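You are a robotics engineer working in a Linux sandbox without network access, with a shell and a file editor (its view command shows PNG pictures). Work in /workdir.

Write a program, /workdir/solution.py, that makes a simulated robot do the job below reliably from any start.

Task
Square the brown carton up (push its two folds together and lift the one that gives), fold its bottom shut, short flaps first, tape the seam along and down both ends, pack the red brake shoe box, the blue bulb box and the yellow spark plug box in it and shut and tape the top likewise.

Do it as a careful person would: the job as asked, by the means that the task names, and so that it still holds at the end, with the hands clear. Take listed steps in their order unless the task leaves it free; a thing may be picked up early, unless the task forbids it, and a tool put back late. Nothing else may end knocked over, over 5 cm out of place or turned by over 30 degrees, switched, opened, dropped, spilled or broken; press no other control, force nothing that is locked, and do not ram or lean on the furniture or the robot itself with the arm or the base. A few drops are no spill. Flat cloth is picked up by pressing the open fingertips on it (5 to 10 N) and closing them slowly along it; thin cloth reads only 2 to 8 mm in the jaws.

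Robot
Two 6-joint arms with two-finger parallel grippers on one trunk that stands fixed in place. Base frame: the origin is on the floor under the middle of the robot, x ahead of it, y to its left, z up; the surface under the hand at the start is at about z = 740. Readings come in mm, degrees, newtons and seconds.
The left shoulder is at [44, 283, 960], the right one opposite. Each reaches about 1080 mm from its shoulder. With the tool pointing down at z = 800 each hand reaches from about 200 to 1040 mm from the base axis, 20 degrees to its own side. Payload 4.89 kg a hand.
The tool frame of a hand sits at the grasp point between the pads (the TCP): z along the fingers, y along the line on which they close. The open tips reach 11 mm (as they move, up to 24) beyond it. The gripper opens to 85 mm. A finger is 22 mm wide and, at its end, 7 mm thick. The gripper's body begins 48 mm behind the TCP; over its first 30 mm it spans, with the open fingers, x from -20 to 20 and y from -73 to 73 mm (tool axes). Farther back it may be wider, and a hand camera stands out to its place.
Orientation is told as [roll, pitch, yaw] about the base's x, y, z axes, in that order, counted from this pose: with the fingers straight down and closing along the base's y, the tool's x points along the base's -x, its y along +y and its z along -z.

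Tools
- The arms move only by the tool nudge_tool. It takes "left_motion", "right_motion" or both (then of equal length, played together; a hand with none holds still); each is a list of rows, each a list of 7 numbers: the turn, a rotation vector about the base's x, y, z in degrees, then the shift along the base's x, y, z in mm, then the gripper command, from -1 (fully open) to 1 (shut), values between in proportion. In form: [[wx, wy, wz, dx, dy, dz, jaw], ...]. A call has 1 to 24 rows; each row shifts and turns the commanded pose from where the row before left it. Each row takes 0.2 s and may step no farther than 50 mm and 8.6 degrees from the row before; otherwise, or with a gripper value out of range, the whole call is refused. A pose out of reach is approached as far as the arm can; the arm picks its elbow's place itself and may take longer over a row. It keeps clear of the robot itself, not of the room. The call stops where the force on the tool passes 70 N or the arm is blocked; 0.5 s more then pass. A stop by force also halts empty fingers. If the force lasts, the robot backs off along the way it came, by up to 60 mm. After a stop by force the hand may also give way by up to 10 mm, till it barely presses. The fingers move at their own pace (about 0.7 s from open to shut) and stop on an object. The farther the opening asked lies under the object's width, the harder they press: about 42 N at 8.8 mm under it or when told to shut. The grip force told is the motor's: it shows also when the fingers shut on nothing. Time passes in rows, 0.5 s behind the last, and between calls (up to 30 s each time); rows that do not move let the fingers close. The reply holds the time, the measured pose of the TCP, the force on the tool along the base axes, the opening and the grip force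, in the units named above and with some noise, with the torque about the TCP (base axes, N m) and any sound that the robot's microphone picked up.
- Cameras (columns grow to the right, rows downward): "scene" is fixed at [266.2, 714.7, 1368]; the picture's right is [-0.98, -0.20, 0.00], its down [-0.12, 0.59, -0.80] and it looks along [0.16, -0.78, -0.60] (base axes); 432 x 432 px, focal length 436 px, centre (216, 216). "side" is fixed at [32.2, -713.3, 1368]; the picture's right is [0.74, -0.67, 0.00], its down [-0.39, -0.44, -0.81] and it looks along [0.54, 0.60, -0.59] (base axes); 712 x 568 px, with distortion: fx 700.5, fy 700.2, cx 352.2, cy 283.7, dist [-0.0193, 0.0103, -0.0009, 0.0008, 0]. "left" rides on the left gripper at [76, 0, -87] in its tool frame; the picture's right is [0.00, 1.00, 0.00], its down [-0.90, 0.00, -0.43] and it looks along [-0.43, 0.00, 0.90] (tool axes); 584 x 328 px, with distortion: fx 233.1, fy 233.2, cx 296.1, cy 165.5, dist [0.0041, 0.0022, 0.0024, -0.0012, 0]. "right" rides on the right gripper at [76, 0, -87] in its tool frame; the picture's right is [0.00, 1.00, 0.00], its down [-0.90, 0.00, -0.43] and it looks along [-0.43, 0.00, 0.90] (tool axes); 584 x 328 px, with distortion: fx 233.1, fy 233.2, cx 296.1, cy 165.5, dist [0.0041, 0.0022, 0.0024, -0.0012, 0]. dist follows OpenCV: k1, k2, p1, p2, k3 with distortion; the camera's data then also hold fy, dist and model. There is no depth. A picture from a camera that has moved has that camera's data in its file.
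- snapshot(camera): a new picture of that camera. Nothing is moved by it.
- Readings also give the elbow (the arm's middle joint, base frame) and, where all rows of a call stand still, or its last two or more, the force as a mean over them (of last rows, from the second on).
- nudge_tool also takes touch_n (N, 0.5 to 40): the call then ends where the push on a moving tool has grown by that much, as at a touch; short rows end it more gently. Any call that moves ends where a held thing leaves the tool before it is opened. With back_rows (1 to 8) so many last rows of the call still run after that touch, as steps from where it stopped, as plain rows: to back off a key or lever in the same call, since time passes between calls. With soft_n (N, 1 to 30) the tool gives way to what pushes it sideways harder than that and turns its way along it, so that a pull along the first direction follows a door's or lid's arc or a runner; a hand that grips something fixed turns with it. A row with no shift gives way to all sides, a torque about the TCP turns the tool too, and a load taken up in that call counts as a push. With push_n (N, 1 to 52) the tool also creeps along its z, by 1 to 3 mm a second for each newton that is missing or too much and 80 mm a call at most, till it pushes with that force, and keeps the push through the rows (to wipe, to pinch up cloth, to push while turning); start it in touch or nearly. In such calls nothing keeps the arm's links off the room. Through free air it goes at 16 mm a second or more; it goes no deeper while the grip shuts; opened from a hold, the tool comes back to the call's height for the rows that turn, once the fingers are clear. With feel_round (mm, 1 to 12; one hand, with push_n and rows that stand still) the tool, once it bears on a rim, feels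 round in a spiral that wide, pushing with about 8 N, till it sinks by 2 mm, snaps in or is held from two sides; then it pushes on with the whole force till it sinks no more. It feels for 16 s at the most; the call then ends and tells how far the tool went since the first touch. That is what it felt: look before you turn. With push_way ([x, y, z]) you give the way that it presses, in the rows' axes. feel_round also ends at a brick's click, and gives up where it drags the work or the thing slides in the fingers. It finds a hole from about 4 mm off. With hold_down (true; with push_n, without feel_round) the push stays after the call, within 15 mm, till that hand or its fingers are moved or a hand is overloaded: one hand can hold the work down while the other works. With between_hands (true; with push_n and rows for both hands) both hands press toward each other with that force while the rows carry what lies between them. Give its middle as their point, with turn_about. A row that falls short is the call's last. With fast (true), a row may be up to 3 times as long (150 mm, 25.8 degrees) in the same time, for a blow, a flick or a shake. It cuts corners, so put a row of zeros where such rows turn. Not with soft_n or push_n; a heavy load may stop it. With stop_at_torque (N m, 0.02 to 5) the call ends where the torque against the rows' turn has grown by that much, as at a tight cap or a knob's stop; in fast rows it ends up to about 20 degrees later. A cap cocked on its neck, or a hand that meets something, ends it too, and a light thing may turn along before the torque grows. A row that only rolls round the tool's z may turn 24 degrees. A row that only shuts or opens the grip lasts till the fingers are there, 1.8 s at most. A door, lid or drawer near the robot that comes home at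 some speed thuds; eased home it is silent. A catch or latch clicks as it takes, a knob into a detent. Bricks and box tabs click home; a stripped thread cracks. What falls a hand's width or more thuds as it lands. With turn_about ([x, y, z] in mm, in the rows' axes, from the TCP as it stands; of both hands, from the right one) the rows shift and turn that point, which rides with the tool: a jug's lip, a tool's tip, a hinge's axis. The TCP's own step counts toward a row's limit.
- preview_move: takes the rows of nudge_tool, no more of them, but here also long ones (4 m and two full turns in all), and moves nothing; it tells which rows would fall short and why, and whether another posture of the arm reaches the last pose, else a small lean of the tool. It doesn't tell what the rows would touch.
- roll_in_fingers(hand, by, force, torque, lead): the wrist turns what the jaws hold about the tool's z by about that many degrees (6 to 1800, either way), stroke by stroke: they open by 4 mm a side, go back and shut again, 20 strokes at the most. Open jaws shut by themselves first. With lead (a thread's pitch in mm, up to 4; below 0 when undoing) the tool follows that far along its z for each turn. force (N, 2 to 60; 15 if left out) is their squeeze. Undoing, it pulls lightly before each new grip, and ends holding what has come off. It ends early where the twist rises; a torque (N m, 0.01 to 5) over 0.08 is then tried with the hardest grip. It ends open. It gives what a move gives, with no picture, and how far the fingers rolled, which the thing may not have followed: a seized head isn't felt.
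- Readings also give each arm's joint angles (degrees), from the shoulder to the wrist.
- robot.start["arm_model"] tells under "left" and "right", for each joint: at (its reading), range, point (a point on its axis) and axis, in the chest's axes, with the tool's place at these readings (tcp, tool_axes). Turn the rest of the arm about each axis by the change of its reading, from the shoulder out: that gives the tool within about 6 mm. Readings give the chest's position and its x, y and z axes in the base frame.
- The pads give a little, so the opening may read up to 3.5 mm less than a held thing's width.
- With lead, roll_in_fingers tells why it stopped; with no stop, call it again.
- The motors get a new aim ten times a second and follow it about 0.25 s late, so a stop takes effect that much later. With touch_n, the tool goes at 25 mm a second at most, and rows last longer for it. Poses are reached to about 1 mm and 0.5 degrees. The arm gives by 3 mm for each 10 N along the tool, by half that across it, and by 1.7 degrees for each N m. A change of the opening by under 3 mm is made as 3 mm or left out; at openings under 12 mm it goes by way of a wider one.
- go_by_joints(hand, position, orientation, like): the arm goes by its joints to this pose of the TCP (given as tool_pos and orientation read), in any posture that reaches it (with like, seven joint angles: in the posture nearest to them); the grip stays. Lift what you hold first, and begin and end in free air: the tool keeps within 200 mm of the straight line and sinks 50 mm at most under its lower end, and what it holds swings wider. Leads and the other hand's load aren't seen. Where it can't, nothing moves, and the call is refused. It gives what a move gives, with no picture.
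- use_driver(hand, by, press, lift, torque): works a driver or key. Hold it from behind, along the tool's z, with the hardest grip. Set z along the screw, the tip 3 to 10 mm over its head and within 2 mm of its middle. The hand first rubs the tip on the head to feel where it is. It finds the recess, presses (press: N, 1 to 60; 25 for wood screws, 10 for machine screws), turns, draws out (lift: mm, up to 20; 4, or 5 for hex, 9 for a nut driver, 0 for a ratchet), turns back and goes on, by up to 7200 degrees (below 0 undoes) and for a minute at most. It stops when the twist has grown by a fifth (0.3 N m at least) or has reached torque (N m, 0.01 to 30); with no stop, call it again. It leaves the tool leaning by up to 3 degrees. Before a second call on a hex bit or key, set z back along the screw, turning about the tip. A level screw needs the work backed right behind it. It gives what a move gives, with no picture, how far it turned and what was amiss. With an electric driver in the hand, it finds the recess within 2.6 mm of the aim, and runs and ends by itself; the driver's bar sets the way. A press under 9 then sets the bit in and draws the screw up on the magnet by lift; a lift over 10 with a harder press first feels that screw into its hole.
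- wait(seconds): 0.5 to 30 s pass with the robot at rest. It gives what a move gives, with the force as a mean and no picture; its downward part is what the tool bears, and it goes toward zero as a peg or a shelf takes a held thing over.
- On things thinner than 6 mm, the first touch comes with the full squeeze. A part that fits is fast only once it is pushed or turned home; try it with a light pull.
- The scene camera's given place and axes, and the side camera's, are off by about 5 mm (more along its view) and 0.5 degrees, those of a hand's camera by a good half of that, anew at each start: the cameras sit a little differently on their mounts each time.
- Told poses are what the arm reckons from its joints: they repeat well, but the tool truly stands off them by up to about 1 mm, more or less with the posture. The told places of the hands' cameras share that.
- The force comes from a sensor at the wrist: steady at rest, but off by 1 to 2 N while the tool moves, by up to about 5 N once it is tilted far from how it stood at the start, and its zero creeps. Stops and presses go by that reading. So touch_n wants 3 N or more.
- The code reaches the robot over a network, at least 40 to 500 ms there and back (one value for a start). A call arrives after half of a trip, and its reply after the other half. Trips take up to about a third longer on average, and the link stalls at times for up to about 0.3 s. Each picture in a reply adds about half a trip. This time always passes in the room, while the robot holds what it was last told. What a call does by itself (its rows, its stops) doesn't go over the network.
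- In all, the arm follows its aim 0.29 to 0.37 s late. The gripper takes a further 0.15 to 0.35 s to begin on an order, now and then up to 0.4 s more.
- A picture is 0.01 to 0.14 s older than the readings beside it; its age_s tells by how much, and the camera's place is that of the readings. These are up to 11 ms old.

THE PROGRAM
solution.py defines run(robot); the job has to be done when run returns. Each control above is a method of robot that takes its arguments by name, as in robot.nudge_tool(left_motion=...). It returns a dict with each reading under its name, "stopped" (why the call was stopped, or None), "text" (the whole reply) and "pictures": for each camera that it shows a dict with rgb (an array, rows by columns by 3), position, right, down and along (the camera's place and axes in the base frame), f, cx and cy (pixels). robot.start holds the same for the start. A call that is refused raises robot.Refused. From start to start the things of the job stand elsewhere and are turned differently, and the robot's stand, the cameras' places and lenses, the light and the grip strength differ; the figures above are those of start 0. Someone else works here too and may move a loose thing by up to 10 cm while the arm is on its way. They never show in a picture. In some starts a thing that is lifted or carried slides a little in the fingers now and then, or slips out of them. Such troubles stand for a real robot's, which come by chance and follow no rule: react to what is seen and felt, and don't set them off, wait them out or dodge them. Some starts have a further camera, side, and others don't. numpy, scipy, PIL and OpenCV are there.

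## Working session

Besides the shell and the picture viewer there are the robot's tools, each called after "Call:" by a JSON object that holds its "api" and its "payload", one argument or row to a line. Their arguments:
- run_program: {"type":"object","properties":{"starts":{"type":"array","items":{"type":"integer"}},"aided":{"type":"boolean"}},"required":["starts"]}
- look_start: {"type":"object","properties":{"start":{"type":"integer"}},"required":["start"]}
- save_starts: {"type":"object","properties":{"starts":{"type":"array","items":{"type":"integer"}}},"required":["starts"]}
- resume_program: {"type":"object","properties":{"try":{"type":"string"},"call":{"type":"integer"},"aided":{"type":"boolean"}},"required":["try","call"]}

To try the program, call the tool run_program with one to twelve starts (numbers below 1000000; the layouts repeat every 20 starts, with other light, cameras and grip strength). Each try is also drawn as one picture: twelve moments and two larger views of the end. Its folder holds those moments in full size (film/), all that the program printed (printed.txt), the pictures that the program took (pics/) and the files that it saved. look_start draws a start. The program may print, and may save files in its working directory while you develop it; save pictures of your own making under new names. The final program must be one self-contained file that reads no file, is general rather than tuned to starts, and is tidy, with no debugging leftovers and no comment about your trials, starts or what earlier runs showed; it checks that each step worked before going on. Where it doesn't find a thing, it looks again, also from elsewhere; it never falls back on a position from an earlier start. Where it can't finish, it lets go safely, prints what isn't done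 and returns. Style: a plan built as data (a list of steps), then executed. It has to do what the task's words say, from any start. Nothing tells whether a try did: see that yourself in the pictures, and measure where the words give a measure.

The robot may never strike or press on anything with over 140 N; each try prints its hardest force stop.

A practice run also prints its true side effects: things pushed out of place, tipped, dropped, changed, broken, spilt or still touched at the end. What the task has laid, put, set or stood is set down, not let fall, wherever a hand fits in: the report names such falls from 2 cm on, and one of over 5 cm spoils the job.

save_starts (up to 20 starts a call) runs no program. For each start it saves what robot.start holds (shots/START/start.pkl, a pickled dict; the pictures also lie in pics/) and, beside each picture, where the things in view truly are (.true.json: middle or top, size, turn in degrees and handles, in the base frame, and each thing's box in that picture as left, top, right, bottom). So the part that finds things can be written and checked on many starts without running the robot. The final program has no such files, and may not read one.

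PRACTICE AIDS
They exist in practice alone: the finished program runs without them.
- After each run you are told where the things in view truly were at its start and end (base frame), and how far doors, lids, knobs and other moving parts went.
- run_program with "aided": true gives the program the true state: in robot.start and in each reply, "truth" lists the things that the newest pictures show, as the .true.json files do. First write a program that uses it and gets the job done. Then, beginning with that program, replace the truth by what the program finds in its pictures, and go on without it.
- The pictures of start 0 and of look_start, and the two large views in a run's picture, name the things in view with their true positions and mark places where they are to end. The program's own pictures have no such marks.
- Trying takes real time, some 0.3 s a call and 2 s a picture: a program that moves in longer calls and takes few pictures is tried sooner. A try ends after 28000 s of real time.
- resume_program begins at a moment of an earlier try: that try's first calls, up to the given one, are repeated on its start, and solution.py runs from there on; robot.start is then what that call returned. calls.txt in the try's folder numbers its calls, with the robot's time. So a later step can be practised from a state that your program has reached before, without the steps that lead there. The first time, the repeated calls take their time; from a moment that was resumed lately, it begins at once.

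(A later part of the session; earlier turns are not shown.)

Call:
{"api": "run_program", "payload": {
  "starts": [36,21,25,26,27,28,29,30],
  "aided": true
}}

```text
start 36: the program ran to its end; ended at 538 s after 247 calls; force stops 0; side effects: box shoes is still touched; picture: runs/052_start36/film.png
truly, at the start (base frame, mm): brown carton middle [421.0, -77.0, 742.0], turned 4.0 degrees; red brake shoe box middle [537.0, 354.0, 776.0], turned -9.0 degrees; brown carton inside top [424.0, -121.0, 828.0], turned 4.0 degrees; blue bulb box middle [518.0, 266.0, 780.0], turned -12.0 degrees; yellow spark plug box middle [500.0, 183.0, 771.0], turned -16.0 degrees; carton leaflet middle [844.0, -237.0, 873.0], turned -101.0 degrees; brown carton right bottom flap middle [632.0, -153.0, 745.0], turned to -0.0 degrees (shut 90.0, open 0.0); brown carton back bottom flap middle [597.0, -159.0, 752.0], turned to 0.0 degrees (shut 90.0, open 0.0); spares board middle [518.0, 266.0, 749.0], turned -12.0 degrees; brown carton back wall middle [591.0, -65.0, 752.0], turned to 178.0 degrees (shut 90.0, open 0.0); brown carton back top flap middle [584.0, 28.0, 752.0], turned to 0.0 degrees (shut 90.0, open 0.0); brown carton front top flap middle [415.0, 17.0, 742.0], turned to 0.0 degrees (shut 90.0, open 0.0); brown carton left top flap middle [380.0, 11.0, 749.0], turned to 0.0 degrees (shut 90.0, open 0.0); brown carton front bottom flap middle [427.0, -170.0, 742.0], turned to 0.0 degrees (shut 90.0, open 0.0); brown carton left bottom flap middle [392.0, -169.0, 749.0], turned to 0.0 degrees (shut 90.0, open 0.0); red tape gun middle [427.0, -499.0, 769.0], turned -4.0 degrees
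truly, at the end (base frame, mm): brown carton middle [512.0, -246.0, 792.0], turned -125.0 degrees; red brake shoe box middle [537.0, 354.0, 776.0], turned -9.0 degrees; blue bulb box middle [518.0, 266.0, 780.0], turned -12.0 degrees; yellow spark plug box middle [500.0, 183.0, 771.0], turned -16.0 degrees; spares board middle [518.0, 266.0, 749.0], turned -12.0 degrees; brown carton right top flap middle [369.0, -299.0, 882.0], turned to -0.0 degrees (shut 90.0, open 0.0); brown carton right wall middle [369.0, -299.0, 792.0], turned to 87.9 degrees (shut 90.0, open 0.0); brown carton back top flap middle [367.0, -152.0, 886.0], turned to 1.4 degrees (shut 90.0, open 0.0); brown carton front top flap middle [512.0, -245.0, 886.0], turned to 0.3 degrees (shut 90.0, open 0.0); water tub middle [816.0, 350.0, 767.0], turned -90.0 degrees; red tape gun middle [428.0, -502.0, 769.0], turned -3.0 degrees; brown carton back wall middle [366.0, -152.0, 792.0], turned to 92.1 degrees (shut 90.0, open 0.0); brown carton left top flap middle [508.0, -98.0, 882.0], turned to 0.0 degrees (shut 90.0, open 0.0); brown carton left bottom flap middle [485.0, -135.0, 746.0], turned to 89.9 degrees (shut 90.0, open 0.0); brown carton left wall middle [508.0, -98.0, 792.0], turned to 87.9 degrees (shut 90.0, open 0.0)
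truly, parts that move: brown carton right bottom flap turns from 90 (shut) to 0 (open) degrees: -0 at the start, -0 to 149.8 on the way, 89.9 at the end; brown carton back bottom flap turns from 90 (shut) to 0 (open) degrees: 0 at the start, 0 to 90.3 on the way, 90.1 at the end; brown carton back wall turns from 90 (shut) to 0 (open) degrees: 178 at the start, 45 to 178 on the way, 92.1 at the end; brown carton back top flap turns from 90 (shut) to 0 (open) degrees: 0 at the start, 0 to 3.2 on the way, 1.4 at the end; brown carton front top flap turns from 90 (shut) to 0 (open) degrees: 0 at the start, -2 to 0.3 on the way, 0.3 at the end; brown carton left top flap turns from 90 (shut) to 0 (open) degrees: 0 at the start, 0 to 0 on the way, 0 at the end; brown carton front bottom flap turns from 90 (shut) to 0 (open) degrees: 0 at the start, 0 to 90.3 on the way, 90.2 at the end; brown carton left bottom flap turns from 90 (shut) to 0 (open) degrees: 0 at the start, 0 to 147.9 on the way, 89.9 at the end
[225 493s] TROUBLE pack ('red',) something was in the way
[236 518s] TROUBLE pack ('red',) something was in the way
[246 537s] TROUBLE pack ('red',) something was in the way
Traceback (most recent call last):
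  File "solution.py", line 1846, in steps
    if not job.do(*entry): job.say('GAVE UP at',k,brief=True); break
           ~~~~~~^^^^^^^^
  File "solution.py", line 1262, in do
    trouble = self.attempt(step, *details)
  File "solution.py", line 1757, in attempt
    if s.troubles>=s.most or s.read['t']>1300: raise KeyError('enough')
                                               ^^^^^^^^^^^^^^^^^^^^^^^^
KeyError: 'enough'

start 21: the program ran to its end; ended at 486 s after 229 calls; force stops 0; side effects: spares carton back bottom is still touched; spares carton front bottom is still touched; picture: runs/052_start21/film.png
truly, at the start (base frame, mm): brown carton middle [333.0, -137.0, 742.0], turned -90.0 degrees; red brake shoe box middle [521.0, 117.0, 776.0], turned -102.0 degrees; brown carton inside top [288.0, -137.0, 828.0], turned -90.0 degrees; blue bulb box middle [434.0, 141.0, 780.0], turned -106.0 degrees; yellow spark plug box middle [353.0, 164.0, 771.0], turned -109.0 degrees; water tub middle [766.0, 300.0, 767.0], turned -90.0 degrees; carton leaflet middle [793.0, -309.0, 873.0], turned -96.0 degrees; red tape gun middle [440.0, -566.0, 769.0], turned -2.0 degrees; brown carton back top flap middle [425.0, -308.0, 752.0], turned to 0.0 degrees (shut 90.0, open 0.0); brown carton right top flap middle [421.0, -343.0, 745.0], turned to -0.0 degrees (shut 90.0, open 0.0); spares board middle [434.0, 141.0, 749.0], turned -106.0 degrees; brown carton right wall middle [331.0, -343.0, 745.0], turned to 2.0 degrees (shut 90.0, open 0.0); brown carton back wall middle [332.0, -307.0, 752.0], turned to 178.0 degrees (shut 90.0, open 0.0); brown carton front top flap middle [427.0, -138.0, 742.0], turned to 0.0 degrees (shut 90.0,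 open 0.0); yellow duster middle [609.0, -743.0, 762.0], its own corners [[668.0, -720.0, 745.0], [715.0, -784.0, 757.0], [559.0, -685.0, 783.0], [604.0, -653.0, 741.0]], 20% lying open
truly, at the end (base frame, mm): brown carton middle [400.0, -193.0, 876.0], turned -123.0 degrees; red brake shoe box middle [521.0, 117.0, 776.0], turned -102.0 degrees; brown carton inside top [473.0, -240.0, 921.0], turned -123.0 degrees; blue bulb box middle [434.0, 141.0, 780.0], turned -106.0 degrees; yellow spark plug box middle [353.0, 164.0, 771.0], turned -109.0 degrees; brown carton right bottom flap middle [429.0, -310.0, 923.0], turned to 90.1 degrees (shut 90.0, open 0.0); brown carton right wall middle [405.0, -346.0, 876.0], turned to 87.7 degrees (shut 90.0, open 0.0); brown carton back bottom flap middle [506.0, -270.0, 927.0], turned to 90.3 degrees (shut 90.0, open 0.0); brown carton front bottom flap middle [436.0, -217.0, 927.0], turned to 90.3 degrees (shut 90.0, open 0.0); brown carton back wall middle [542.0, -293.0, 876.0], turned to 92.3 degrees (shut 90.0, open 0.0); brown carton left bottom flap middle [512.0, -176.0, 923.0], turned to 90.0 degrees (shut 90.0, open 0.0); brown carton right top flap middle [405.0, -345.0, 786.0], turned to -0.0 degrees (shut 90.0, open 0.0); brown carton front top flap middle [399.0, -193.0, 783.0], turned to -0.5 degrees (shut 90.0, open 0.0); brown carton back top flap middle [541.0, -292.0, 783.0], turned to 1.7 degrees (shut 90.0, open 0.0); brown carton left wall middle [537.0, -141.0, 876.0], turned to 87.7 degrees (shut 90.0, open 0.0); brown carton left top flap middle [537.0, -141.0, 787.0], turned to -0.0 degrees (shut 90.0, open 0.0)
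truly, parts that move: brown carton back top flap turns from 90 (shut) to 0 (open) degrees: 0 at the start, -0.3 to 2.9 on the way, 1.7 at the end; brown carton right top flap turns from 90 (shut) to 0 (open) degrees: -0 at the start, -0 to -0 on the way, -0 at the end; brown carton right wall turns from 90 (shut) to 0 (open) degrees: 2 at the start, 2 to 135 on the way, 87.7 at the end; brown carton back wall turns from 90 (shut) to 0 (open) degrees: 178 at the start, 45 to 178 on the way, 92.3 at the end; brown carton front top flap turns from 90 (shut) to 0 (open) degrees: 0 at the start, -1 to 1 on the way, -0.5 at the end; brown carton left top flap turns from 90 (shut) to 0 (open) degrees: 0 at the start, 0 to 0 on the way, -0 at the end; brown carton left wall turns from 90 (shut) to 0 (open) degrees: 2 at the start, 2 to 135 on the way, 87.7 at the end; brown carton right bottom flap turns from 90 (shut) to 0 (open) degrees: -0 at the start, -0 to 149.9 on the way, 90.1 at the end
[28 75s] TROUBLE square () a move was stopped: a pose was out of reach
[190 414s] TROUBLE tape (0,) no tape is heard coming off the roll
[228 486s] TROUBLE tape (0,) a move was stopped: stopped in row 21 (right hand): the held thing left the tool; the commanded pose is now the measured one
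Traceback (most recent call last):
  File "solution.py", line 1846, in steps
    if not job.do(*entry): job.say('GAVE UP at',k,brief=True); break
           ~~~~~~^^^^^^^^
  File "solution.py", line 1262, in do
    trouble = self.attempt(step, *details)
  File "solution.py", line 1757, in attempt
    if s.troubles>=s.most or s.read['t']>1300: raise KeyError('enough')
                                               ^^^^^^^^^^^^^^^^^^^^^^^^
KeyError: 'enough'

start 25: the program ran to its end; ended at 147 s after 55 calls; force stops 0; side effects: spares board is still touched; picture: runs/052_start25/film.png
truly, at the start (base frame, mm): red brake shoe box middle [398.0, 85.0, 776.0], turned 126.0 degrees; brown carton inside top [386.0, -165.0, 828.0], turned -90.0 degrees; blue bulb box middle [474.0, 133.0, 780.0], turned 122.0 degrees; yellow spark plug box middle [546.0, 178.0, 771.0], turned 119.0 degrees; spares board middle [474.0, 133.0, 749.0], turned 122.0 degrees; water tub middle [816.0, 250.0, 767.0], turned -90.0 degrees; brown carton back top flap middle [525.0, -335.0, 752.0], turned to 0.0 degrees (shut 90.0, open 0.0); brown carton right top flap middle [521.0, -370.0, 745.0], turned to -0.0 degrees (shut 90.0, open 0.0); carton leaflet middle [886.0, -250.0, 873.0], turned -90.0 degrees; brown carton back wall middle [431.0, -335.0, 752.0], turned to 178.0 degrees (shut 90.0, open 0.0); brown carton front top flap middle [525.0, -165.0, 742.0], turned to 0.0 degrees (shut 90.0, open 0.0); brown carton right wall middle [431.0, -370.0, 745.0], turned to 2.0 degrees (shut 90.0, open 0.0); brown carton left top flap middle [521.0, -130.0, 749.0], turned to 0.0 degrees (shut 90.0, open 0.0); brown carton left wall middle [431.0, -130.0,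 749.0], turned to 2.0 degrees (shut 90.0, open 0.0); brown carton back bottom flap middle [337.0, -335.0, 752.0], turned to 0.0 degrees (shut 90.0, open 0.0); red tape gun middle [461.0, -589.0, 769.0], turned 0.0 degrees
truly, at the end (base frame, mm): brown carton middle [431.0, -165.0, 742.0], turned -90.0 degrees; red brake shoe box middle [398.0, 85.0, 776.0], turned 126.0 degrees; brown carton inside top [386.0, -165.0, 828.0], turned -90.0 degrees; blue bulb box middle [474.0, 133.0, 780.0], turned 122.0 degrees; yellow spark plug box middle [546.0, 178.0, 771.0], turned 119.0 degrees; brown carton left wall middle [431.0, -130.0, 749.0], turned to 2.0 degrees (shut 90.0, open 0.0); red tape gun middle [461.0, -589.0, 769.0], turned 0.0 degrees; brown carton right wall middle [431.0, -370.0, 745.0], turned to 2.0 degrees (shut 90.0, open 0.0); brown carton left top flap middle [521.0, -130.0, 749.0], turned to 0.0 degrees (shut 90.0, open 0.0); brown carton left bottom flap middle [341.0, -130.0, 749.0], turned to 0.0 degrees (shut 90.0, open 0.0); brown carton right bottom flap middle [341.0, -370.0, 745.0], turned to -0.0 degrees (shut 90.0, open 0.0); brown carton back wall middle [431.0, -335.0, 752.0], turned to 178.0 degrees (shut 90.0, open 0.0); brown carton right top flap middle [521.0, -370.0, 745.0], turned to -0.0 degrees (shut 90.0, open 0.0); spares board middle [474.0, 133.0, 749.0], turned 122.0 degrees; brown carton front top flap middle [525.0, -165.0, 742.0], turned to 0.0 degrees (shut 90.0, open 0.0); brown carton front bottom flap middle [337.0, -165.0, 742.0], turned to 0.0 degrees (shut 90.0, open 0.0)
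truly, parts that move: brown carton back top flap turns from 90 (shut) to 0 (open) degrees: 0 at the start, 0 to 0 on the way, 0 at the end; brown carton right top flap turns from 90 (shut) to 0 (open) degrees: -0 at the start, -0 to -0 on the way, -0 at the end; brown carton back wall turns from 90 (shut) to 0 (open) degrees: 178 at the start, 178 to 178 on the way, 178 at the end; brown carton front top flap turns from 90 (shut) to 0 (open) degrees: 0 at the start, 0 to 0 on the way, 0 at the end; brown carton right wall turns from 90 (shut) to 0 (open) degrees: 2 at the start, 2 to 2 on the way, 2 at the end; brown carton left top flap turns from 90 (shut) to 0 (open) degrees: 0 at the start, 0 to 0 on the way, 0 at the end; brown carton left wall turns from 90 (shut) to 0 (open) degrees: 2 at the start, 2 to 2 on the way, 2 at the end; brown carton back bottom flap turns from 90 (shut) to 0 (open) degrees: 0 at the start, 0 to 0 on the way, 0 at the end
[27 72s] TROUBLE square () something was in the way
[41 109s] TROUBLE square () something was in the way
[54 147s] TROUBLE square () something was in the way
Traceback (most recent call last):
  File "solution.py", line 1846, in steps
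    if not job.do(*entry): job.say('GAVE UP at',k,brief=True); break
           ~~~~~~^^^^^^^^
  File "solution.py", line 1262, in do
    trouble = self.attempt(step, *details)
  File "solution.py", line 1757, in attempt
    if s.troubles>=s.most or s.read['t']>1300: raise KeyError('enough')
                                               ^^^^^^^^^^^^^^^^^^^^^^^^
KeyError: 'enough'

start 26: the program did not end by itself; ended at 106 s after 39 calls; force stops 0; side effects: none; picture: runs/052_start26/film.png
truly, at the start (base frame, mm): brown carton middle [375.0, -216.0, 742.0], turned -28.0 degrees; red brake shoe box middle [401.0, 241.0, 776.0], turned -19.0 degrees; brown carton inside top [355.0, -255.0, 828.0], turned -28.0 degrees; blue bulb box middle [366.0, 158.0, 780.0], turned -23.0 degrees; yellow spark plug box middle [334.0, 79.0, 771.0], turned -26.0 degrees; brown carton back wall middle [526.0, -295.0, 752.0], turned to 178.0 degrees (shut 90.0, open 0.0); brown carton back bottom flap middle [482.0, -378.0, 752.0], turned to 0.0 degrees (shut 90.0, open 0.0); brown carton back top flap middle [569.0, -212.0, 752.0], turned to 0.0 degrees (shut 90.0, open 0.0); brown carton front bottom flap middle [332.0, -299.0, 742.0], turned to 0.0 degrees (shut 90.0, open 0.0); brown carton left wall middle [344.0, -200.0, 749.0], turned to 2.0 degrees (shut 90.0, open 0.0); brown carton left bottom flap middle [303.0, -279.0, 749.0], turned to 0.0 degrees (shut 90.0, open 0.0); brown carton front top flap middle [419.0, -133.0, 742.0], turned to 0.0 degrees (shut 90.0, open 0.0); carton leaflet middle [810.0, -207.0, 873.0], turned -83.0 degrees; spares board middle [366.0, 158.0, 749.0], turned -23.0 degrees; brown carton left top flap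 middle [386.0, -120.0, 749.0], turned to 0.0 degrees (shut 90.0, open 0.0); red tape gun middle [431.0, -598.0, 769.0], turned -9.0 degrees
truly, at the end (base frame, mm): brown carton middle [508.0, -246.0, 742.0], turned -80.0 degrees; red brake shoe box middle [401.0, 241.0, 776.0], turned -19.0 degrees; brown carton inside top [464.0, -254.0, 828.0], turned -80.0 degrees; blue bulb box middle [366.0, 158.0, 780.0], turned -23.0 degrees; yellow spark plug box middle [334.0, 79.0, 771.0], turned -26.0 degrees; brown carton right wall middle [530.0, -367.0, 829.0], turned to 89.7 degrees (shut 90.0, open 0.0); brown carton back wall middle [508.0, -247.0, 915.0], turned to 90.3 degrees (shut 90.0, open 0.0); brown carton right top flap middle [618.0, -351.0, 828.0], turned to -0.0 degrees (shut 90.0, open 0.0); brown carton back top flap middle [600.0, -230.0, 915.0], turned to 0.0 degrees (shut 90.0, open 0.0); brown carton right bottom flap middle [441.0, -383.0, 828.0], turned to -0.0 degrees (shut 90.0, open 0.0); brown carton back bottom flap middle [416.0, -264.0, 915.0], turned to 0.0 degrees (shut 90.0, open 0.0); brown carton left wall middle [486.0, -127.0, 829.0], turned to 89.7 degrees (shut 90.0, open 0.0); brown carton left top flap middle [575.0, -111.0, 829.0], turned to 0.0 degrees (shut 90.0, open 0.0); brown carton left bottom flap middle [398.0, -143.0, 829.0], turned to 0.0 degrees (shut 90.0, open 0.0); brown carton front top flap middle [600.0, -230.0, 742.0], turned to 0.1 degrees (shut 90.0, open 0.0); brown carton front bottom flap middle [416.0, -263.0, 742.0], turned to 0.0 degrees (shut 90.0, open 0.0)
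truly, parts that move: brown carton back wall turns from 90 (shut) to 0 (open) degrees: 178 at the start, 45 to 178 on the way, 90.3 at the end; brown carton back bottom flap turns from 90 (shut) to 0 (open) degrees: 0 at the start, 0 to 0 on the way, 0 at the end; brown carton back top flap turns from 90 (shut) to 0 (open) degrees: 0 at the start, 0 to 0 on the way, 0 at the end; brown carton front bottom flap turns from 90 (shut) to 0 (open) degrees: 0 at the start, 0 to 0.1 on the way, 0 at the end; brown carton left wall turns from 90 (shut) to 0 (open) degrees: 2 at the start, 2 to 135 on the way, 89.7 at the end; brown carton left bottom flap turns from 90 (shut) to 0 (open) degrees: 0 at the start, 0 to 0 on the way, 0 at the end; brown carton front top flap turns from 90 (shut) to 0 (open) degrees: 0 at the start, 0 to 0.1 on the way, 0.1 at the end; brown carton left top flap turns from 90 (shut) to 0 (open) degrees: 0 at the start, 0 to 0 on the way, 0 at the end

start 27: the program ran to its end; ended at 765 s after 417 calls; force stops 0; side effects: none; picture: runs/052_start27/film.png
truly, at the start (base frame, mm): red brake shoe box middle [526.0, 261.0, 776.0], turned -79.0 degrees; brown carton inside top [374.0, -30.0, 828.0], turned -99.0 degrees; blue bulb box middle [437.0, 250.0, 780.0], turned -83.0 degrees; yellow spark plug box middle [353.0, 240.0, 771.0], turned -86.0 degrees; brown carton back top flap middle [486.0, -219.0, 752.0], turned to 0.0 degrees (shut 90.0, open 0.0); brown carton front top flap middle [511.0, -51.0, 742.0], turned to 0.0 degrees (shut 90.0, open 0.0); brown carton left top flap middle [512.0, -15.0, 749.0], turned to 0.0 degrees (shut 90.0, open 0.0); brown carton right top flap middle [476.0, -253.0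, 745.0], turned to -0.0 degrees (shut 90.0, open 0.0); brown carton back wall middle [393.0, -205.0, 752.0], turned to 178.0 degrees (shut 90.0, open 0.0); water tub middle [816.0, 350.0, 767.0], turned -90.0 degrees; brown carton left wall middle [423.0, -2.0, 749.0], turned to 2.0 degrees (shut 90.0, open 0.0); brown carton right wall middle [387.0, -239.0, 745.0], turned to 2.0 degrees (shut 90.0, open 0.0); spares board middle [437.0, 250.0, 749.0], turned -83.0 degrees; brown carton back bottom flap middle [300.0, -190.0, 752.0], turned to 0.0 degrees (shut 90.0, open 0.0); carton leaflet middle [837.0, -19.0, 873.0], turned -84.0 degrees; brown carton front bottom flap middle [325.0, -23.0, 742.0], turned to 0.0 degrees (shut 90.0, open 0.0)
truly, at the end (base frame, mm): brown carton middle [487.0, -98.0, 792.0], turned -122.0 degrees; spares board middle [437.0, 250.0, 749.0], turned -83.0 degrees; red tape gun middle [524.0, -493.0, 769.0], turned 4.0 degrees; brown carton left top flap middle [455.0, 12.0, 839.0], turned to 90.0 degrees (shut 90.0, open 0.0)
truly, parts that move: brown carton back top flap turns from 90 (shut) to 0 (open) degrees: 0 at the start, 0 to 90.3 on the way, 90.3 at the end; brown carton front top flap turns from 90 (shut) to 0 (open) degrees: 0 at the start, -0.7 to 90.3 on the way, 90.3 at the end; brown carton left top flap turns from 90 (shut) to 0 (open) degrees: 0 at the start, 0 to 120 on the way, 90 at the end; brown carton right top flap turns from 90 (shut) to 0 (open) degrees: -0 at the start, -0 to 117.5 on the way, 90 at the end; brown carton back wall turns from 90 (shut) to 0 (open) degrees: 178 at the start, 45 to 178 on the way, 91.4 at the end; brown carton left wall turns from 90 (shut) to 0 (open) degrees: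 2 at the start, 2 to 135 on the way, 88.6 at the end; brown carton right wall turns from 90 (shut) to 0 (open) degrees: 2 at the start, 2 to 135 on the way, 88.6 at the end; brown carton back bottom flap turns from 90 (shut) to 0 (open) degrees: 0 at the start, 0 to 90.3 on the way, 90 at the end
[417 765s] all done

start 28: the program ran to its end; ended at 1074 s after 643 calls; force stops 0; side effects: none; picture: runs/052_start28/film.png
truly, at the start (base frame, mm): brown carton middle [419.0, -169.0, 742.0], turned -88.0 degrees; red brake shoe box middle [429.0, 83.0, 776.0], turned 141.0 degrees; brown carton inside top [375.0, -171.0, 828.0], turned -88.0 degrees; blue bulb box middle [489.0, 150.0, 780.0], turned 138.0 degrees; yellow spark plug box middle [546.0, 213.0, 771.0], turned 134.0 degrees; brown carton back top flap middle [519.0, -336.0, 752.0], turned to 0.0 degrees (shut 90.0, open 0.0); brown carton right top flap middle [517.0, -371.0, 745.0], turned to -0.0 degrees (shut 90.0, open 0.0); brown carton back wall middle [425.0, -339.0, 752.0], turned to 178.0 degrees (shut 90.0, open 0.0); carton leaflet middle [844.0, -120.0, 873.0], turned -96.0 degrees; brown carton right wall middle [427.0, -375.0, 745.0], turned to 2.0 degrees (shut 90.0, open 0.0); brown carton front top flap middle [513.0, -166.0, 742.0], turned to 0.0 degrees (shut 90.0, open 0.0); red tape gun middle [487.0, -609.0, 769.0], turned -6.0 degrees; brown carton left top flap middle [508.0, -131.0, 749.0], turned to 0.0 degrees (shut 90.0, open 0.0); spares board middle [489.0, 150.0, 749.0], turned 138.0 degrees; water tub middle [816.0, 250.0, 767.0], turned -90.0 degrees; brown carton right bottom flap middle [337.0, -378.0, 745.0], turned to -0.0 degrees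 (shut 90.0, open 0.0)
truly, at the end (base frame, mm): brown carton middle [557.0, -274.0, 792.0], turned -128.0 degrees; brown carton right top flap middle [439.0, -283.0, 839.0], turned to 90.0 degrees (shut 90.0, open 0.0); red tape gun middle [460.0, -613.0, 769.0], turned -6.0 degrees; brown carton right wall middle [413.0, -318.0, 792.0], turned to 88.8 degrees (shut 90.0, open 0.0); brown carton front top flap middle [523.0, -247.0, 843.0], turned to 90.3 degrees (shut 90.0, open 0.0); spares board middle [489.0, 150.0, 749.0], turned 138.0 degrees; brown carton back top flap middle [452.0, -196.0, 843.0], turned to 90.3 degrees (shut 90.0, open 0.0)
truly, parts that move: brown carton back top flap turns from 90 (shut) to 0 (open) degrees: 0 at the start, -0.5 to 90.3 on the way, 90.3 at the end; brown carton right top flap turns from 90 (shut) to 0 (open) degrees: -0 at the start, -0 to 118.7 on the way, 90 at the end; brown carton back wall turns from 90 (shut) to 0 (open) degrees: 178 at the start, 45 to 178 on the way, 91.2 at the end; brown carton right wall turns from 90 (shut) to 0 (open) degrees: 2 at the start, 2 to 135 on the way, 88.8 at the end; brown carton front top flap turns from 90 (shut) to 0 (open) degrees: 0 at the start, -1.2 to 90.3 on the way, 90.3 at the end; brown carton left top flap turns from 90 (shut) to 0 (open) degrees: 0 at the start, 0 to 118.3 on the way, 90 at the end; brown carton right bottom flap turns from 90 (shut) to 0 (open) degrees: -0 at the start, -0 to 148.9 on the way, 89.8 at the end; brown carton back bottom flap turns from 90 (shut) to 0 (open) degrees: 0 at the start, 0 to 90.3 on the way, 90 at the end
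[443 778s] TROUBLE tape (1,) the tape does not cover the seam and both ends
[523 892s] TROUBLE tape (1,) no tape is heard coming off the roll
[643 1074s] all done

start 29: the program ran to its end; ended at 356 s after 187 calls; force stops 0; side effects: spares carton back bottom is still touched; spares carton front bottom is still touched; parcel gun is still touched; picture: runs/052_start29/film.png
truly, at the start (base frame, mm): red brake shoe box middle [301.0, 101.0, 776.0], turned 84.0 degrees; brown carton inside top [407.0, -239.0, 828.0], turned -36.0 degrees; blue bulb box middle [390.0, 87.0, 780.0], turned 81.0 degrees; yellow spark plug box middle [474.0, 74.0, 771.0], turned 77.0 degrees; brown carton back bottom flap middle [516.0, -378.0, 752.0], turned to 0.0 degrees (shut 90.0, open 0.0); brown carton right bottom flap middle [547.0, -395.0, 745.0], turned to -0.0 degrees (shut 90.0, open 0.0); brown carton back wall middle [571.0, -301.0, 752.0], turned to 178.0 degrees (shut 90.0, open 0.0); water tub middle [766.0, 200.0, 767.0], turned -90.0 degrees; carton leaflet middle [826.0, -333.0, 873.0], turned -102.0 degrees; brown carton back top flap middle [625.0, -225.0, 752.0], turned to 0.0 degrees (shut 90.0, open 0.0); spares board middle [390.0, 87.0, 749.0], turned 81.0 degrees; red tape gun middle [468.0, -650.0, 769.0], turned -4.0 degrees; brown carton front bottom flap middle [378.0, -279.0, 742.0], turned to 0.0 degrees (shut 90.0, open 0.0); brown carton left bottom flap middle [352.0, -255.0, 749.0], turned to 0.0 degrees (shut 90.0, open 0.0); brown carton left top flap middle [456.0, -109.0, 749.0], turned to 0.0 degrees (shut 90.0, open 0.0); brown carton left wall middle [404.0, -182.0, 749.0], turned to 2.0 degrees (shut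 90.0, open 0.0)
truly, at the end (base frame, mm): brown carton middle [360.0, -230.0, 877.0], turned -120.0 degrees; red brake shoe box middle [301.0, 101.0, 776.0], turned 84.0 degrees; brown carton inside top [435.0, -274.0, 921.0], turned -120.0 degrees; blue bulb box middle [390.0, 87.0, 780.0], turned 81.0 degrees; yellow spark plug box middle [474.0, 74.0, 771.0], turned 77.0 degrees; brown carton right bottom flap middle [395.0, -346.0, 924.0], turned to 89.5 degrees (shut 90.0, open 0.0); red tape gun middle [539.0, -112.0, 1078.0], turned -90.0 degrees; brown carton back bottom flap middle [470.0, -302.0, 934.0], turned to 81.1 degrees (shut 90.0, open 0.0); brown carton front bottom flap middle [397.0, -252.0, 934.0], turned to 81.1 degrees (shut 90.0, open 0.0); brown carton right wall middle [372.0, -382.0, 876.0], turned to 87.7 degrees (shut 90.0, open 0.0); brown carton back wall middle [507.0, -324.0, 877.0], turned to 92.3 degrees (shut 90.0, open 0.0); brown carton left bottom flap middle [472.0, -208.0, 924.0], turned to 89.5 degrees (shut 90.0, open 0.0); brown carton right top flap middle [372.0, -382.0, 786.0], turned to -0.0 degrees (shut 90.0, open 0.0); brown carton back top flap middle [506.0, -323.0, 783.0], turned to 1.0 degrees (shut 90.0, open 0.0); brown carton front top flap middle [361.0, -230.0, 783.0], turned to 0.7 degrees (shut 90.0, open 0.0); carton leaflet middle [826.0, -333.0, 873.0], turned -102.0 degrees
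truly, parts that move: brown carton back bottom flap turns from 90 (shut) to 0 (open) degrees: 0 at the start, 0 to 90.3 on the way, 81.1 at the end; brown carton right bottom flap turns from 90 (shut) to 0 (open) degrees: -0 at the start, -0 to 149.9 on the way, 89.5 at the end; brown carton back wall turns from 90 (shut) to 0 (open) degrees: 178 at the start, 45 to 178 on the way, 92.3 at the end; brown carton back top flap turns from 90 (shut) to 0 (open) degrees: 0 at the start, -0.3 to 1.4 on the way, 1 at the end; brown carton front bottom flap turns from 90 (shut) to 0 (open) degrees: 0 at the start, 0 to 90.3 on the way, 81.1 at the end; brown carton left bottom flap turns from 90 (shut) to 0 (open) degrees: 0 at the start, 0 to 147 on the way, 89.5 at the end; brown carton left top flap turns from 90 (shut) to 0 (open) degrees: 0 at the start, 0 to 0 on the way, 0 at the end; brown carton left wall turns from 90 (shut) to 0 (open) degrees: 2 at the start, 2 to 135 on the way, 87.7 at the end
[121 253s] TROUBLE tape (0,) a move was stopped: stopped in row 17 (right hand): the held thing left the tool; the commanded pose is now the measured one
[181 342s] TROUBLE tape (0,) no tape is heard coming off the roll
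[186 348s] TROUBLE let_go () no free way for the right hand
^^^^
  File "solution.py", line 1266, in do
    if all(self.attempt(Job.let_go) for _ in range(2)):
       ~~~^^^^^^^^^^^^^^^^^^^^^^^^^^^^^^^^^^^^^^^^^^^^
  File "solution.py", line 1266, in <genexpr>
    if all(self.attempt(Job.let_go) for _ in range(2)):
           ~~~~~~~~~~~~^^^^^^^^^^^^
  File "solution.py", line 1757, in attempt
    if s.troubles>=s.most or s.read['t']>1300: raise KeyError('enough')
                                               ^^^^^^^^^^^^^^^^^^^^^^^^
KeyError: 'enough'

start 30: the program ran to its end; ended at 392 s after 187 calls; force stops 0; side effects: parcel gun is still touched; picture: runs/052_start30/film.png
truly, at the start (base frame, mm): brown carton middle [410.0, -176.0, 742.0], turned -98.0 degrees; red brake shoe box middle [413.0, 58.0, 776.0], turned -143.0 degrees; brown carton inside top [366.0, -170.0, 828.0], turned -98.0 degrees; blue bulb box middle [364.0, 133.0, 780.0], turned -147.0 degrees; yellow spark plug box middle [318.0, 204.0, 771.0], turned -150.0 degrees; brown carton back top flap middle [479.0, -358.0, 752.0], turned to 0.0 degrees (shut 90.0, open 0.0); brown carton front top flap middle [503.0, -190.0, 742.0], turned to 0.0 degrees (shut 90.0, open 0.0); brown carton right top flap middle [470.0, -392.0, 745.0], turned to -0.0 degrees (shut 90.0, open 0.0); brown carton left top flap middle [504.0, -155.0, 749.0], turned to 0.0 degrees (shut 90.0, open 0.0); brown carton back wall middle [386.0, -344.0, 752.0], turned to 178.0 degrees (shut 90.0, open 0.0); brown carton right wall middle [381.0, -379.0, 745.0], turned to 2.0 degrees (shut 90.0, open 0.0); brown carton left wall middle [416.0, -141.0, 749.0], turned to 2.0 degrees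 (shut 90.0, open 0.0); spares board middle [364.0, 133.0, 749.0], turned -147.0 degrees; carton leaflet middle [810.0, -202.0, 873.0], turned -78.0 degrees; water tub middle [766.0, 200.0, 767.0], turned -90.0 degrees; brown carton back bottom flap middle [293.0, -331.0, 752.0], turned to 0.0 degrees (shut 90.0, open 0.0)
truly, at the end (base frame, mm): brown carton middle [422.0, -133.0, 876.0], turned -108.0 degrees; red brake shoe box middle [413.0, 58.0, 776.0], turned -143.0 degrees; brown carton inside top [505.0, -160.0, 921.0], turned -108.0 degrees; blue bulb box middle [364.0, 133.0, 780.0], turned -147.0 degrees; yellow spark plug box middle [318.0, 204.0, 771.0], turned -150.0 degrees; red tape gun middle [374.0, -655.0, 997.0], turned 7.0 degrees; yellow duster middle [609.0, -843.0, 762.0], its own corners [[668.0, -820.0, 745.0], [715.0, -884.0, 757.0], [559.0, -785.0, 783.0], [604.0, -753.0, 741.0]], 20% lying open; brown carton right wall middle [467.0, -279.0, 876.0], turned to 87.7 degrees (shut 90.0, open 0.0); spares board middle [364.0, 133.0, 749.0], turned -147.0 degrees
truly, parts that move: brown carton back top flap turns from 90 (shut) to 0 (open) degrees: 0 at the start, -0.7 to 2.3 on the way, 1.4 at the end; brown carton front top flap turns from 90 (shut) to 0 (open) degrees: 0 at the start, -0.1 to 1.5 on the way, -0.1 at the end; brown carton right top flap turns from 90 (shut) to 0 (open) degrees: -0 at the start, -0 to -0 on the way, -0 at the end; brown carton left top flap turns from 90 (shut) to 0 (open) degrees: 0 at the start, 0 to 0 on the way, 0 at the end; brown carton back wall turns from 90 (shut) to 0 (open) degrees: 178 at the start, 45 to 178 on the way, 92.3 at the end; brown carton right wall turns from 90 (shut)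 to 0 (open) degrees: 2 at the start, 2 to 135 on the way, 87.7 at the end; brown carton left wall turns from 90 (shut) to 0 (open) degrees: 2 at the start, 2 to 135 on the way, 87.7 at the end; brown carton back bottom flap turns from 90 (shut) to 0 (open) degrees: 0 at the start, 0 to 90.3 on the way, 53.4 at the end
[137 299s] TROUBLE tape (0,) no tape is heard coming off the roll
[143 306s] TROUBLE let_go () no free way for the right hand
[186 391s] TROUBLE tape (0,) a pose is out of reach of the right hand
Traceback (most recent call last):
  File "solution.py", line 1846, in steps
    if not job.do(*entry): job.say('GAVE UP at',k,brief=True); break
           ~~~~~~^^^^^^^^
  File "solution.py", line 1262, in do
    trouble = self.attempt(step, *details)
  File "solution.py", line 1757, in attempt
    if s.troubles>=s.most or s.read['t']>1300: raise KeyError('enough')
                                               ^^^^^^^^^^^^^^^^^^^^^^^^
KeyError: 'enough'
```

```bash
cd /workdir && cat dev/aid2.py && ls runs/052_start26 && tail -30 runs/052_start26/printed.txt && tail -20 runs/052_start26/log.txt
```

```text
# ---------------------------------------------------------------- practice only
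import base64, json, pickle, sys, time, traceback, zlib
def r1(v,n=1): return np.round(v,n).tolist()
class Counting:
    def __init__(s,robot,n): s.r,s.n,s.start,s.Refused=robot,n,robot.start,robot.Refused
    def __getattr__(s,k):
        def call(**a):
            s.n+=1; t0=time.perf_counter(); r=getattr(s.r,k)(**a); WALL[k]=WALL.get(k,0)+time.perf_counter()-t0; return r
        return call
NAMES={'carton':'brown carton','tape gun':'red tape gun','red box':'red brake shoe box','blue box':'blue bulb box','yellow box':'yellow spark plug box'}
WALL={}; T0=time.perf_counter(); LOG=open('log.txt','w'); BRIEF=[]
class Dev(Job):
    verbose=0; troubles=0; most=3
    def __init__(s,robot,n=0):
        super().__init__(Counting(robot,n)); s.T={}; s.seen=[]; s.note_truth(robot.start); s.keep=True
    def note_truth(s,r):
        L=r.get('truth') or []
        for t in L:
            n=t['name'].replace('brown carton ',''); o=s.T.get(n); s.T[n]=t
        s.seen=[t['name'].replace('brown carton ','') for t in L]
    def snapshot(s,c,name=None):
        r=s.robot.snapshot(camera=c); s.note_truth(r); pic=r['pictures'][c]; name=name or 'c%03d%s'%(s.robot.n,c[0])
        if s.keep:
            cv2.imwrite(name+'.png',pic['rgb'][:,:,::-1])
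            json.dump({**{k:(v.tolist() if isinstance(v,np.ndarray) else v) for k,v in pic.items() if k!='rgb'},'truth':r.get('truth'),'hand':c,'tint':r1(s.tints.get(c,0),4),'mount':r1(s.mounts.get(c,0),6),
                   'carton':s.carton.place is not None and [s.carton.place.tolist(),float(s.carton.lean),float(s.carton.roll),s.carton.folds.tolist()],
                   'read':{k:v for k,v in s.read.items() if k.startswith(('left_','right_'))}},open(name+'.json','w'))
        return {**pic,'hidden':s.in_front(c) if c in HANDS else []}
    def say(s,*a,brief=False):
        line='[%d %.0fs] '%(s.robot.n,s.read['t'])+' '.join(map(str,a)); print(line,file=LOG,flush=True)
        if brief: BRIEF.append(line[:170])
    def state(s,tag,cam=None):
        s.snapshot(cam or ('side' if 'side' in s.robot.start['pictures'] or s.side else 'scene'),tag); c=s.T.get('brown carton',{})
        s.say(tag,c.get('centre'),c.get('yaw'),c.get('tilt'),'' if 'brown carton' in s.seen else 'old',' '.join(''.join(w[0] for w in n.split())+str(round(t['now'])) for n,t in sorted(s.T.items(),key=lambda x:x[0][::-1]) if 'now' in t and n in s.seen))
    side=False
    def attempt(s,step,*a):
        r=super().attempt(step,*a)
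        if r:
            s.say('TROUBLE',step.__name__,a,r,brief=True); s.rim=None; s.state('t%d'%s.robot.n); s.troubles+=1
            if s.troubles>=s.most or s.read['t']>1300: raise KeyError('enough')
        return r
    def run(s,paths,*a,**k):
        ok=super().run(paths,*a,**k)
        e={h:r1(apart(s.aim[h],s.pose(h))) for h in paths}
        if max(max(d[0]/14,d[1]/6) for d in e.values())>1 or s.verbose>2 or (not ok and 'touch_n' not in k):
            s.say('   OFF',e,{h:r1(s.read[h+'_joint angles'],0) for h in paths},s.read['stopped'])
        return ok
    def reach(s,goals,n=7.0):
        try: super().reach(goals,n)
        except Trouble:
            s.say('  reach F',{h:r1(s.force(h)) for h in goals},s.read['stopped']); raise
        if s.verbose and n>10: s.state('p%d'%s.robot.n)
    def squeeze(s,*a):
        f=super().squeeze(*a); s.say('squeeze',r1(f)); return f
    def carry(s,goal,q,t):
        s.say('carry',xy(s.carton.place),s.carton.roll,'->',xy(goal),q,t,'room',r1(carrying_room(s.carton.place,goal[None],s.carton.roll,q,t,s.carton.folds,s.clutter()))); super().carry(goal,q,t)
    def check_hold(s,thing):
        super().check_hold(thing); o=''; tool=s.pose(thing.hand); t=s.T.get(NAMES[thing.name]) if NAMES[thing.name] in s.seen else None
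        if thing is s.gun:
            if t:
                P=place(inv(tool),[t['centre'],t['handles'][0]])
                model=lambda p:pose(thing.grip[:3,3]+(p[1],0,p[2]),rot(Y,p[0])@thing.grip[:3,:3])
                o=r1(optimize.least_squares(lambda p:(place(inv(model(p)),[(93.3,17.2,0),(0,0,0)])-P).ravel(),[0,0,0]).x)
            s.say('gun in hand',r1([turn_between(thing.grip,thing.hold)[1],*(thing.hold-thing.grip)[[0,2],3]]),'N',s.read['right_finger_force'],'true',o,'w',s.width('right'))
        else:
            s.snapshot('left'); t=s.T.get(NAMES[thing.name]) if NAMES[thing.name] in s.seen else None
            s.say('box in hand','w',s.width('left'),t and ('true',r1(place(thing.grip@inv(tool),t['centre'])),t['tilt']))
    def roll(s,rim,*a):
        s.rim=rim; log=[]
        for p in super().roll(rim,*a):
            log.append(r1((inv(rim)@s.pose('right')@inv(s.gun.hold)@pose(ROLLER))[:3,3],0)); yield p
        s.say('rolled',log[0],log[-1],s.sounds.count('rip')); s.rim=None
        if s.verbose: s.state('r%d'%s.robot.n)
    rim=None
    def hold_flaps(s,rim,hold,*a):
        super().hold_flaps(rim,hold,*a); T=holding_hand(*hold)[0]; s.say('held',r1((inv(rim)@s.pose('left')-T)[:3,3]))
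        if s.verbose: s.state('h%d'%s.robot.n)
    def touch(s,hand,*a):
        r=super().touch(hand,*a); s.say('  touch',hand,r1(r),r1(s.force(hand)),(s.read['stopped'] or '')[:60]); return r
    def note(s,reply):
        super().note(reply)
        if s.rim is not None and s.verbose>1: s.say('  roller',r1((inv(s.rim)@s.pose('right')@inv(s.gun.hold)@pose(ROLLER))[:3,3]),'F',r1(s.force('right')@s.rim[:3,:3]),'L',r1(s.force('left')@s.rim[:3,:3]),reply.get('heard'))
        elif reply.get('heard') and 'rip' not in str(reply['heard']): s.say('heard',reply['heard'])
    def save(s,k):
        d={a:v for a,v in s.__dict__.items() if a not in('robot','read','random','T','seen','keep','verbose','troubles','most')}
        def plain(v):
            if isinstance(v,(Thing,Block,Ground)): return ('obj',type(v).__name__,id(v),{a:(np.float16(b) if a=='free' else plain(b)) for a,b in v.__dict__.items()})
            if isinstance(v,dict): return {a:plain(b) for a,b in v.items()}
            return v
        open('state%s.txt'%k,'w').write('%d %s'%(s.robot.n,base64.b64encode(zlib.compress(pickle.dumps(plain(d)))).decode()))
    def restore(s,text):
        n,blob=text.split(); s.robot.n=int(n); made={}
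        def real(v):
            if isinstance(v,tuple) and len(v)==4 and isinstance(v[0],str) and v[0]=='obj':
                if v[2] not in made:
                    made[v[2]]=o=object.__new__(globals()[v[1]]); o.__dict__.update({a:(np.float64(b) if a=='free' else real(b)) for a,b in v[3].items()})
                return made[v[2]]
            if isinstance(v,dict): return {a:real(b) for a,b in v.items()}
            return v
        s.__dict__.update(real(pickle.loads(zlib.decompress(base64.b64decode(blob)))))
xy=lambda T:(round(T[0,3]),round(T[1,3]),round(float(yaw_of(T))))
JOB=[None]
_fit=Thing.best_fit
def best_fit(t,pictures,within):
    T,total,q=_fit(t,pictures,within); s=JOB[0]; n=NAMES.get(t.name); o=''
    if T is not None and n in s.T:
        u=s.T[n]; c=place(T,(93.3,17.2,0)) if t is s.gun else T[:3,3]; d=c[:2]-u['centre'][:2]
        if t is s.carton and t.lean==90:
            W=[s.T[w]['centre'] for w in('left wall','right wall') if w in s.seen]
            d=c[:2]-np.mean(W,0)[:2] if len(W)==2 else d*np.nan
        o='err %s %.1f'%(r1(d),wrap(yaw_of(T)-u['yaw'],0,180))
    sh=(t.lean,int(t.roll),np.int32(t.folds).ravel().tolist()) if t is s.carton else t.shape
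    s.say('  fit',t.name,str(sh).replace(' ',''),xy(T) if T is not None else None,'q%.2f'%q,'n%d'%total,o); return T,total,q
Thing.best_fit=best_fit
_seen=Carton.tape_seen
def tape_seen(c,*a):
    r=_seen(c,*a); JOB[0].say('tape seen',r1(r,2)); return r
Carton.tape_seen=tape_seen
def begin(robot):
    JOB[0]=job=Dev(robot); job.side='side' in robot.start['pictures']
    if STATE: job.restore(STATE)
    return job
def steps(job,first,last=None,states=True):
    global print
    real=print; print=lambda *a,**k: real(*a,**k) if k else None
    try:
        for k,entry in list(enumerate(PLAN))[first:last]:
            job.say('==',k,entry[0],'wall %.0f'%(time.perf_counter()-T0),{k:round(v) for k,v in WALL.items()})
            if not job.do(*entry): job.say('GAVE UP at',k,brief=True); break
            if states: job.state('s%d'%k)
            job.save(k+1)
        else: job.say('all done',brief=True)
    except Exception: job.say(traceback.format_exc()); BRIEF.append(traceback.format_exc()[-500:])
    real('\n'.join(BRIEF[:7]+BRIEF[7:][-1:]))
c004l.json
c004l.png
c005r.json
c005r.png
c008l.json
c008l.png
c009r.json
c009r.png
c014l.json
c014l.png
c015r.json
c015r.png
c018l.json
c018l.png
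c019r.json
c019r.png
c024l.json
c024l.png
c025r.json
c025r.png
calls.txt
film
film.png
log.txt
pics
printed.txt
s0.json
s0.png
solution.py
state1.txt
[19 38s]   fit carton (3,0,[0,0,0,0,0,0,0,0]) (374, -216, -28) q0.97 n45462 err [-1.1, 0.1] 0.4
[19 38s]   fit tape gun () (335, -601, -8) q0.85 n7473 err [-0.8, 0.8] 1.0
[19 38s]   fit red box (18.0,False) (401, 245, 160) q0.69 n3468 err [-0.1, 3.7] -0.6
[19 38s]   fit red box (18.0,True) (401, 243, 161) q0.66 n3107 err [-0.1, 1.7] 0.4
[19 38s]   fit red box (0,False) (401, 251, 162) q0.66 n3091 err [-0.4, 10.0] 1.2
[19 38s]   fit red box (0,True) (402, 249, 162) q0.76 n3265 err [1.5, 8.5] 1.4
[19 38s]   fit blue box (18.0,False) (365, 159, 157) q0.73 n3121 err [-1.0, 0.8] 0.2
[19 38s]   fit blue box (18.0,True) (366, 159, 157) q0.74 n3107 err [-0.4, 0.9] 0.2
[19 38s]   fit blue box (0,False) (363, 165, 159) q0.59 n2580 err [-2.7, 6.9] 2.3
[19 38s]   fit blue box (0,True) (364, 165, 160) q0.60 n2607 err [-2.0, 6.8] 2.8
[19 38s]   fit yellow box (18.0,False) (334, 81, 154) q0.68 n4356 err [-0.5, 1.8] 0.3
[19 38s]   fit yellow box (18.0,True) (334, 80, 154) q0.70 n4385 err [-0.1, 1.4] -0.0
[19 38s]   fit yellow box (0,False) (328, 84, 155) q0.47 n3184 err [-5.5, 4.7] 0.7
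[19 38s]   fit yellow box (0,True) (329, 84, 154) q0.49 n3238 err [-4.9, 4.9] -0.4
[19 38s]   fit leaflet () (812, -205, 7) q0.70 n36667 
[20 38s] s0 [375.0, -216.0, 742.0] -28.0 0  
[20 38s] == 1 square the carton up wall 106 {'nudge_tool': 53, 'snapshot': 29}
[25 67s]   fit carton (3,0,[0,0,0,0,0,0,0,0]) (375, -214, -27) q0.96 n12752 err [0.5, 2.0] 0.6
[29 75s]    OFF {'left': [14.2, 1.9], 'right': [15.2, 2.3]} {'left': [58.0, 36.0, 0.0, 104.0, 138.0, 89.0, 30.0], 'right': [-7.0, 32.0, 0.0, 111.0, 146.0, 91.0, -159.0]} None
[29 75s] squeeze [43.3, 41.9]
```

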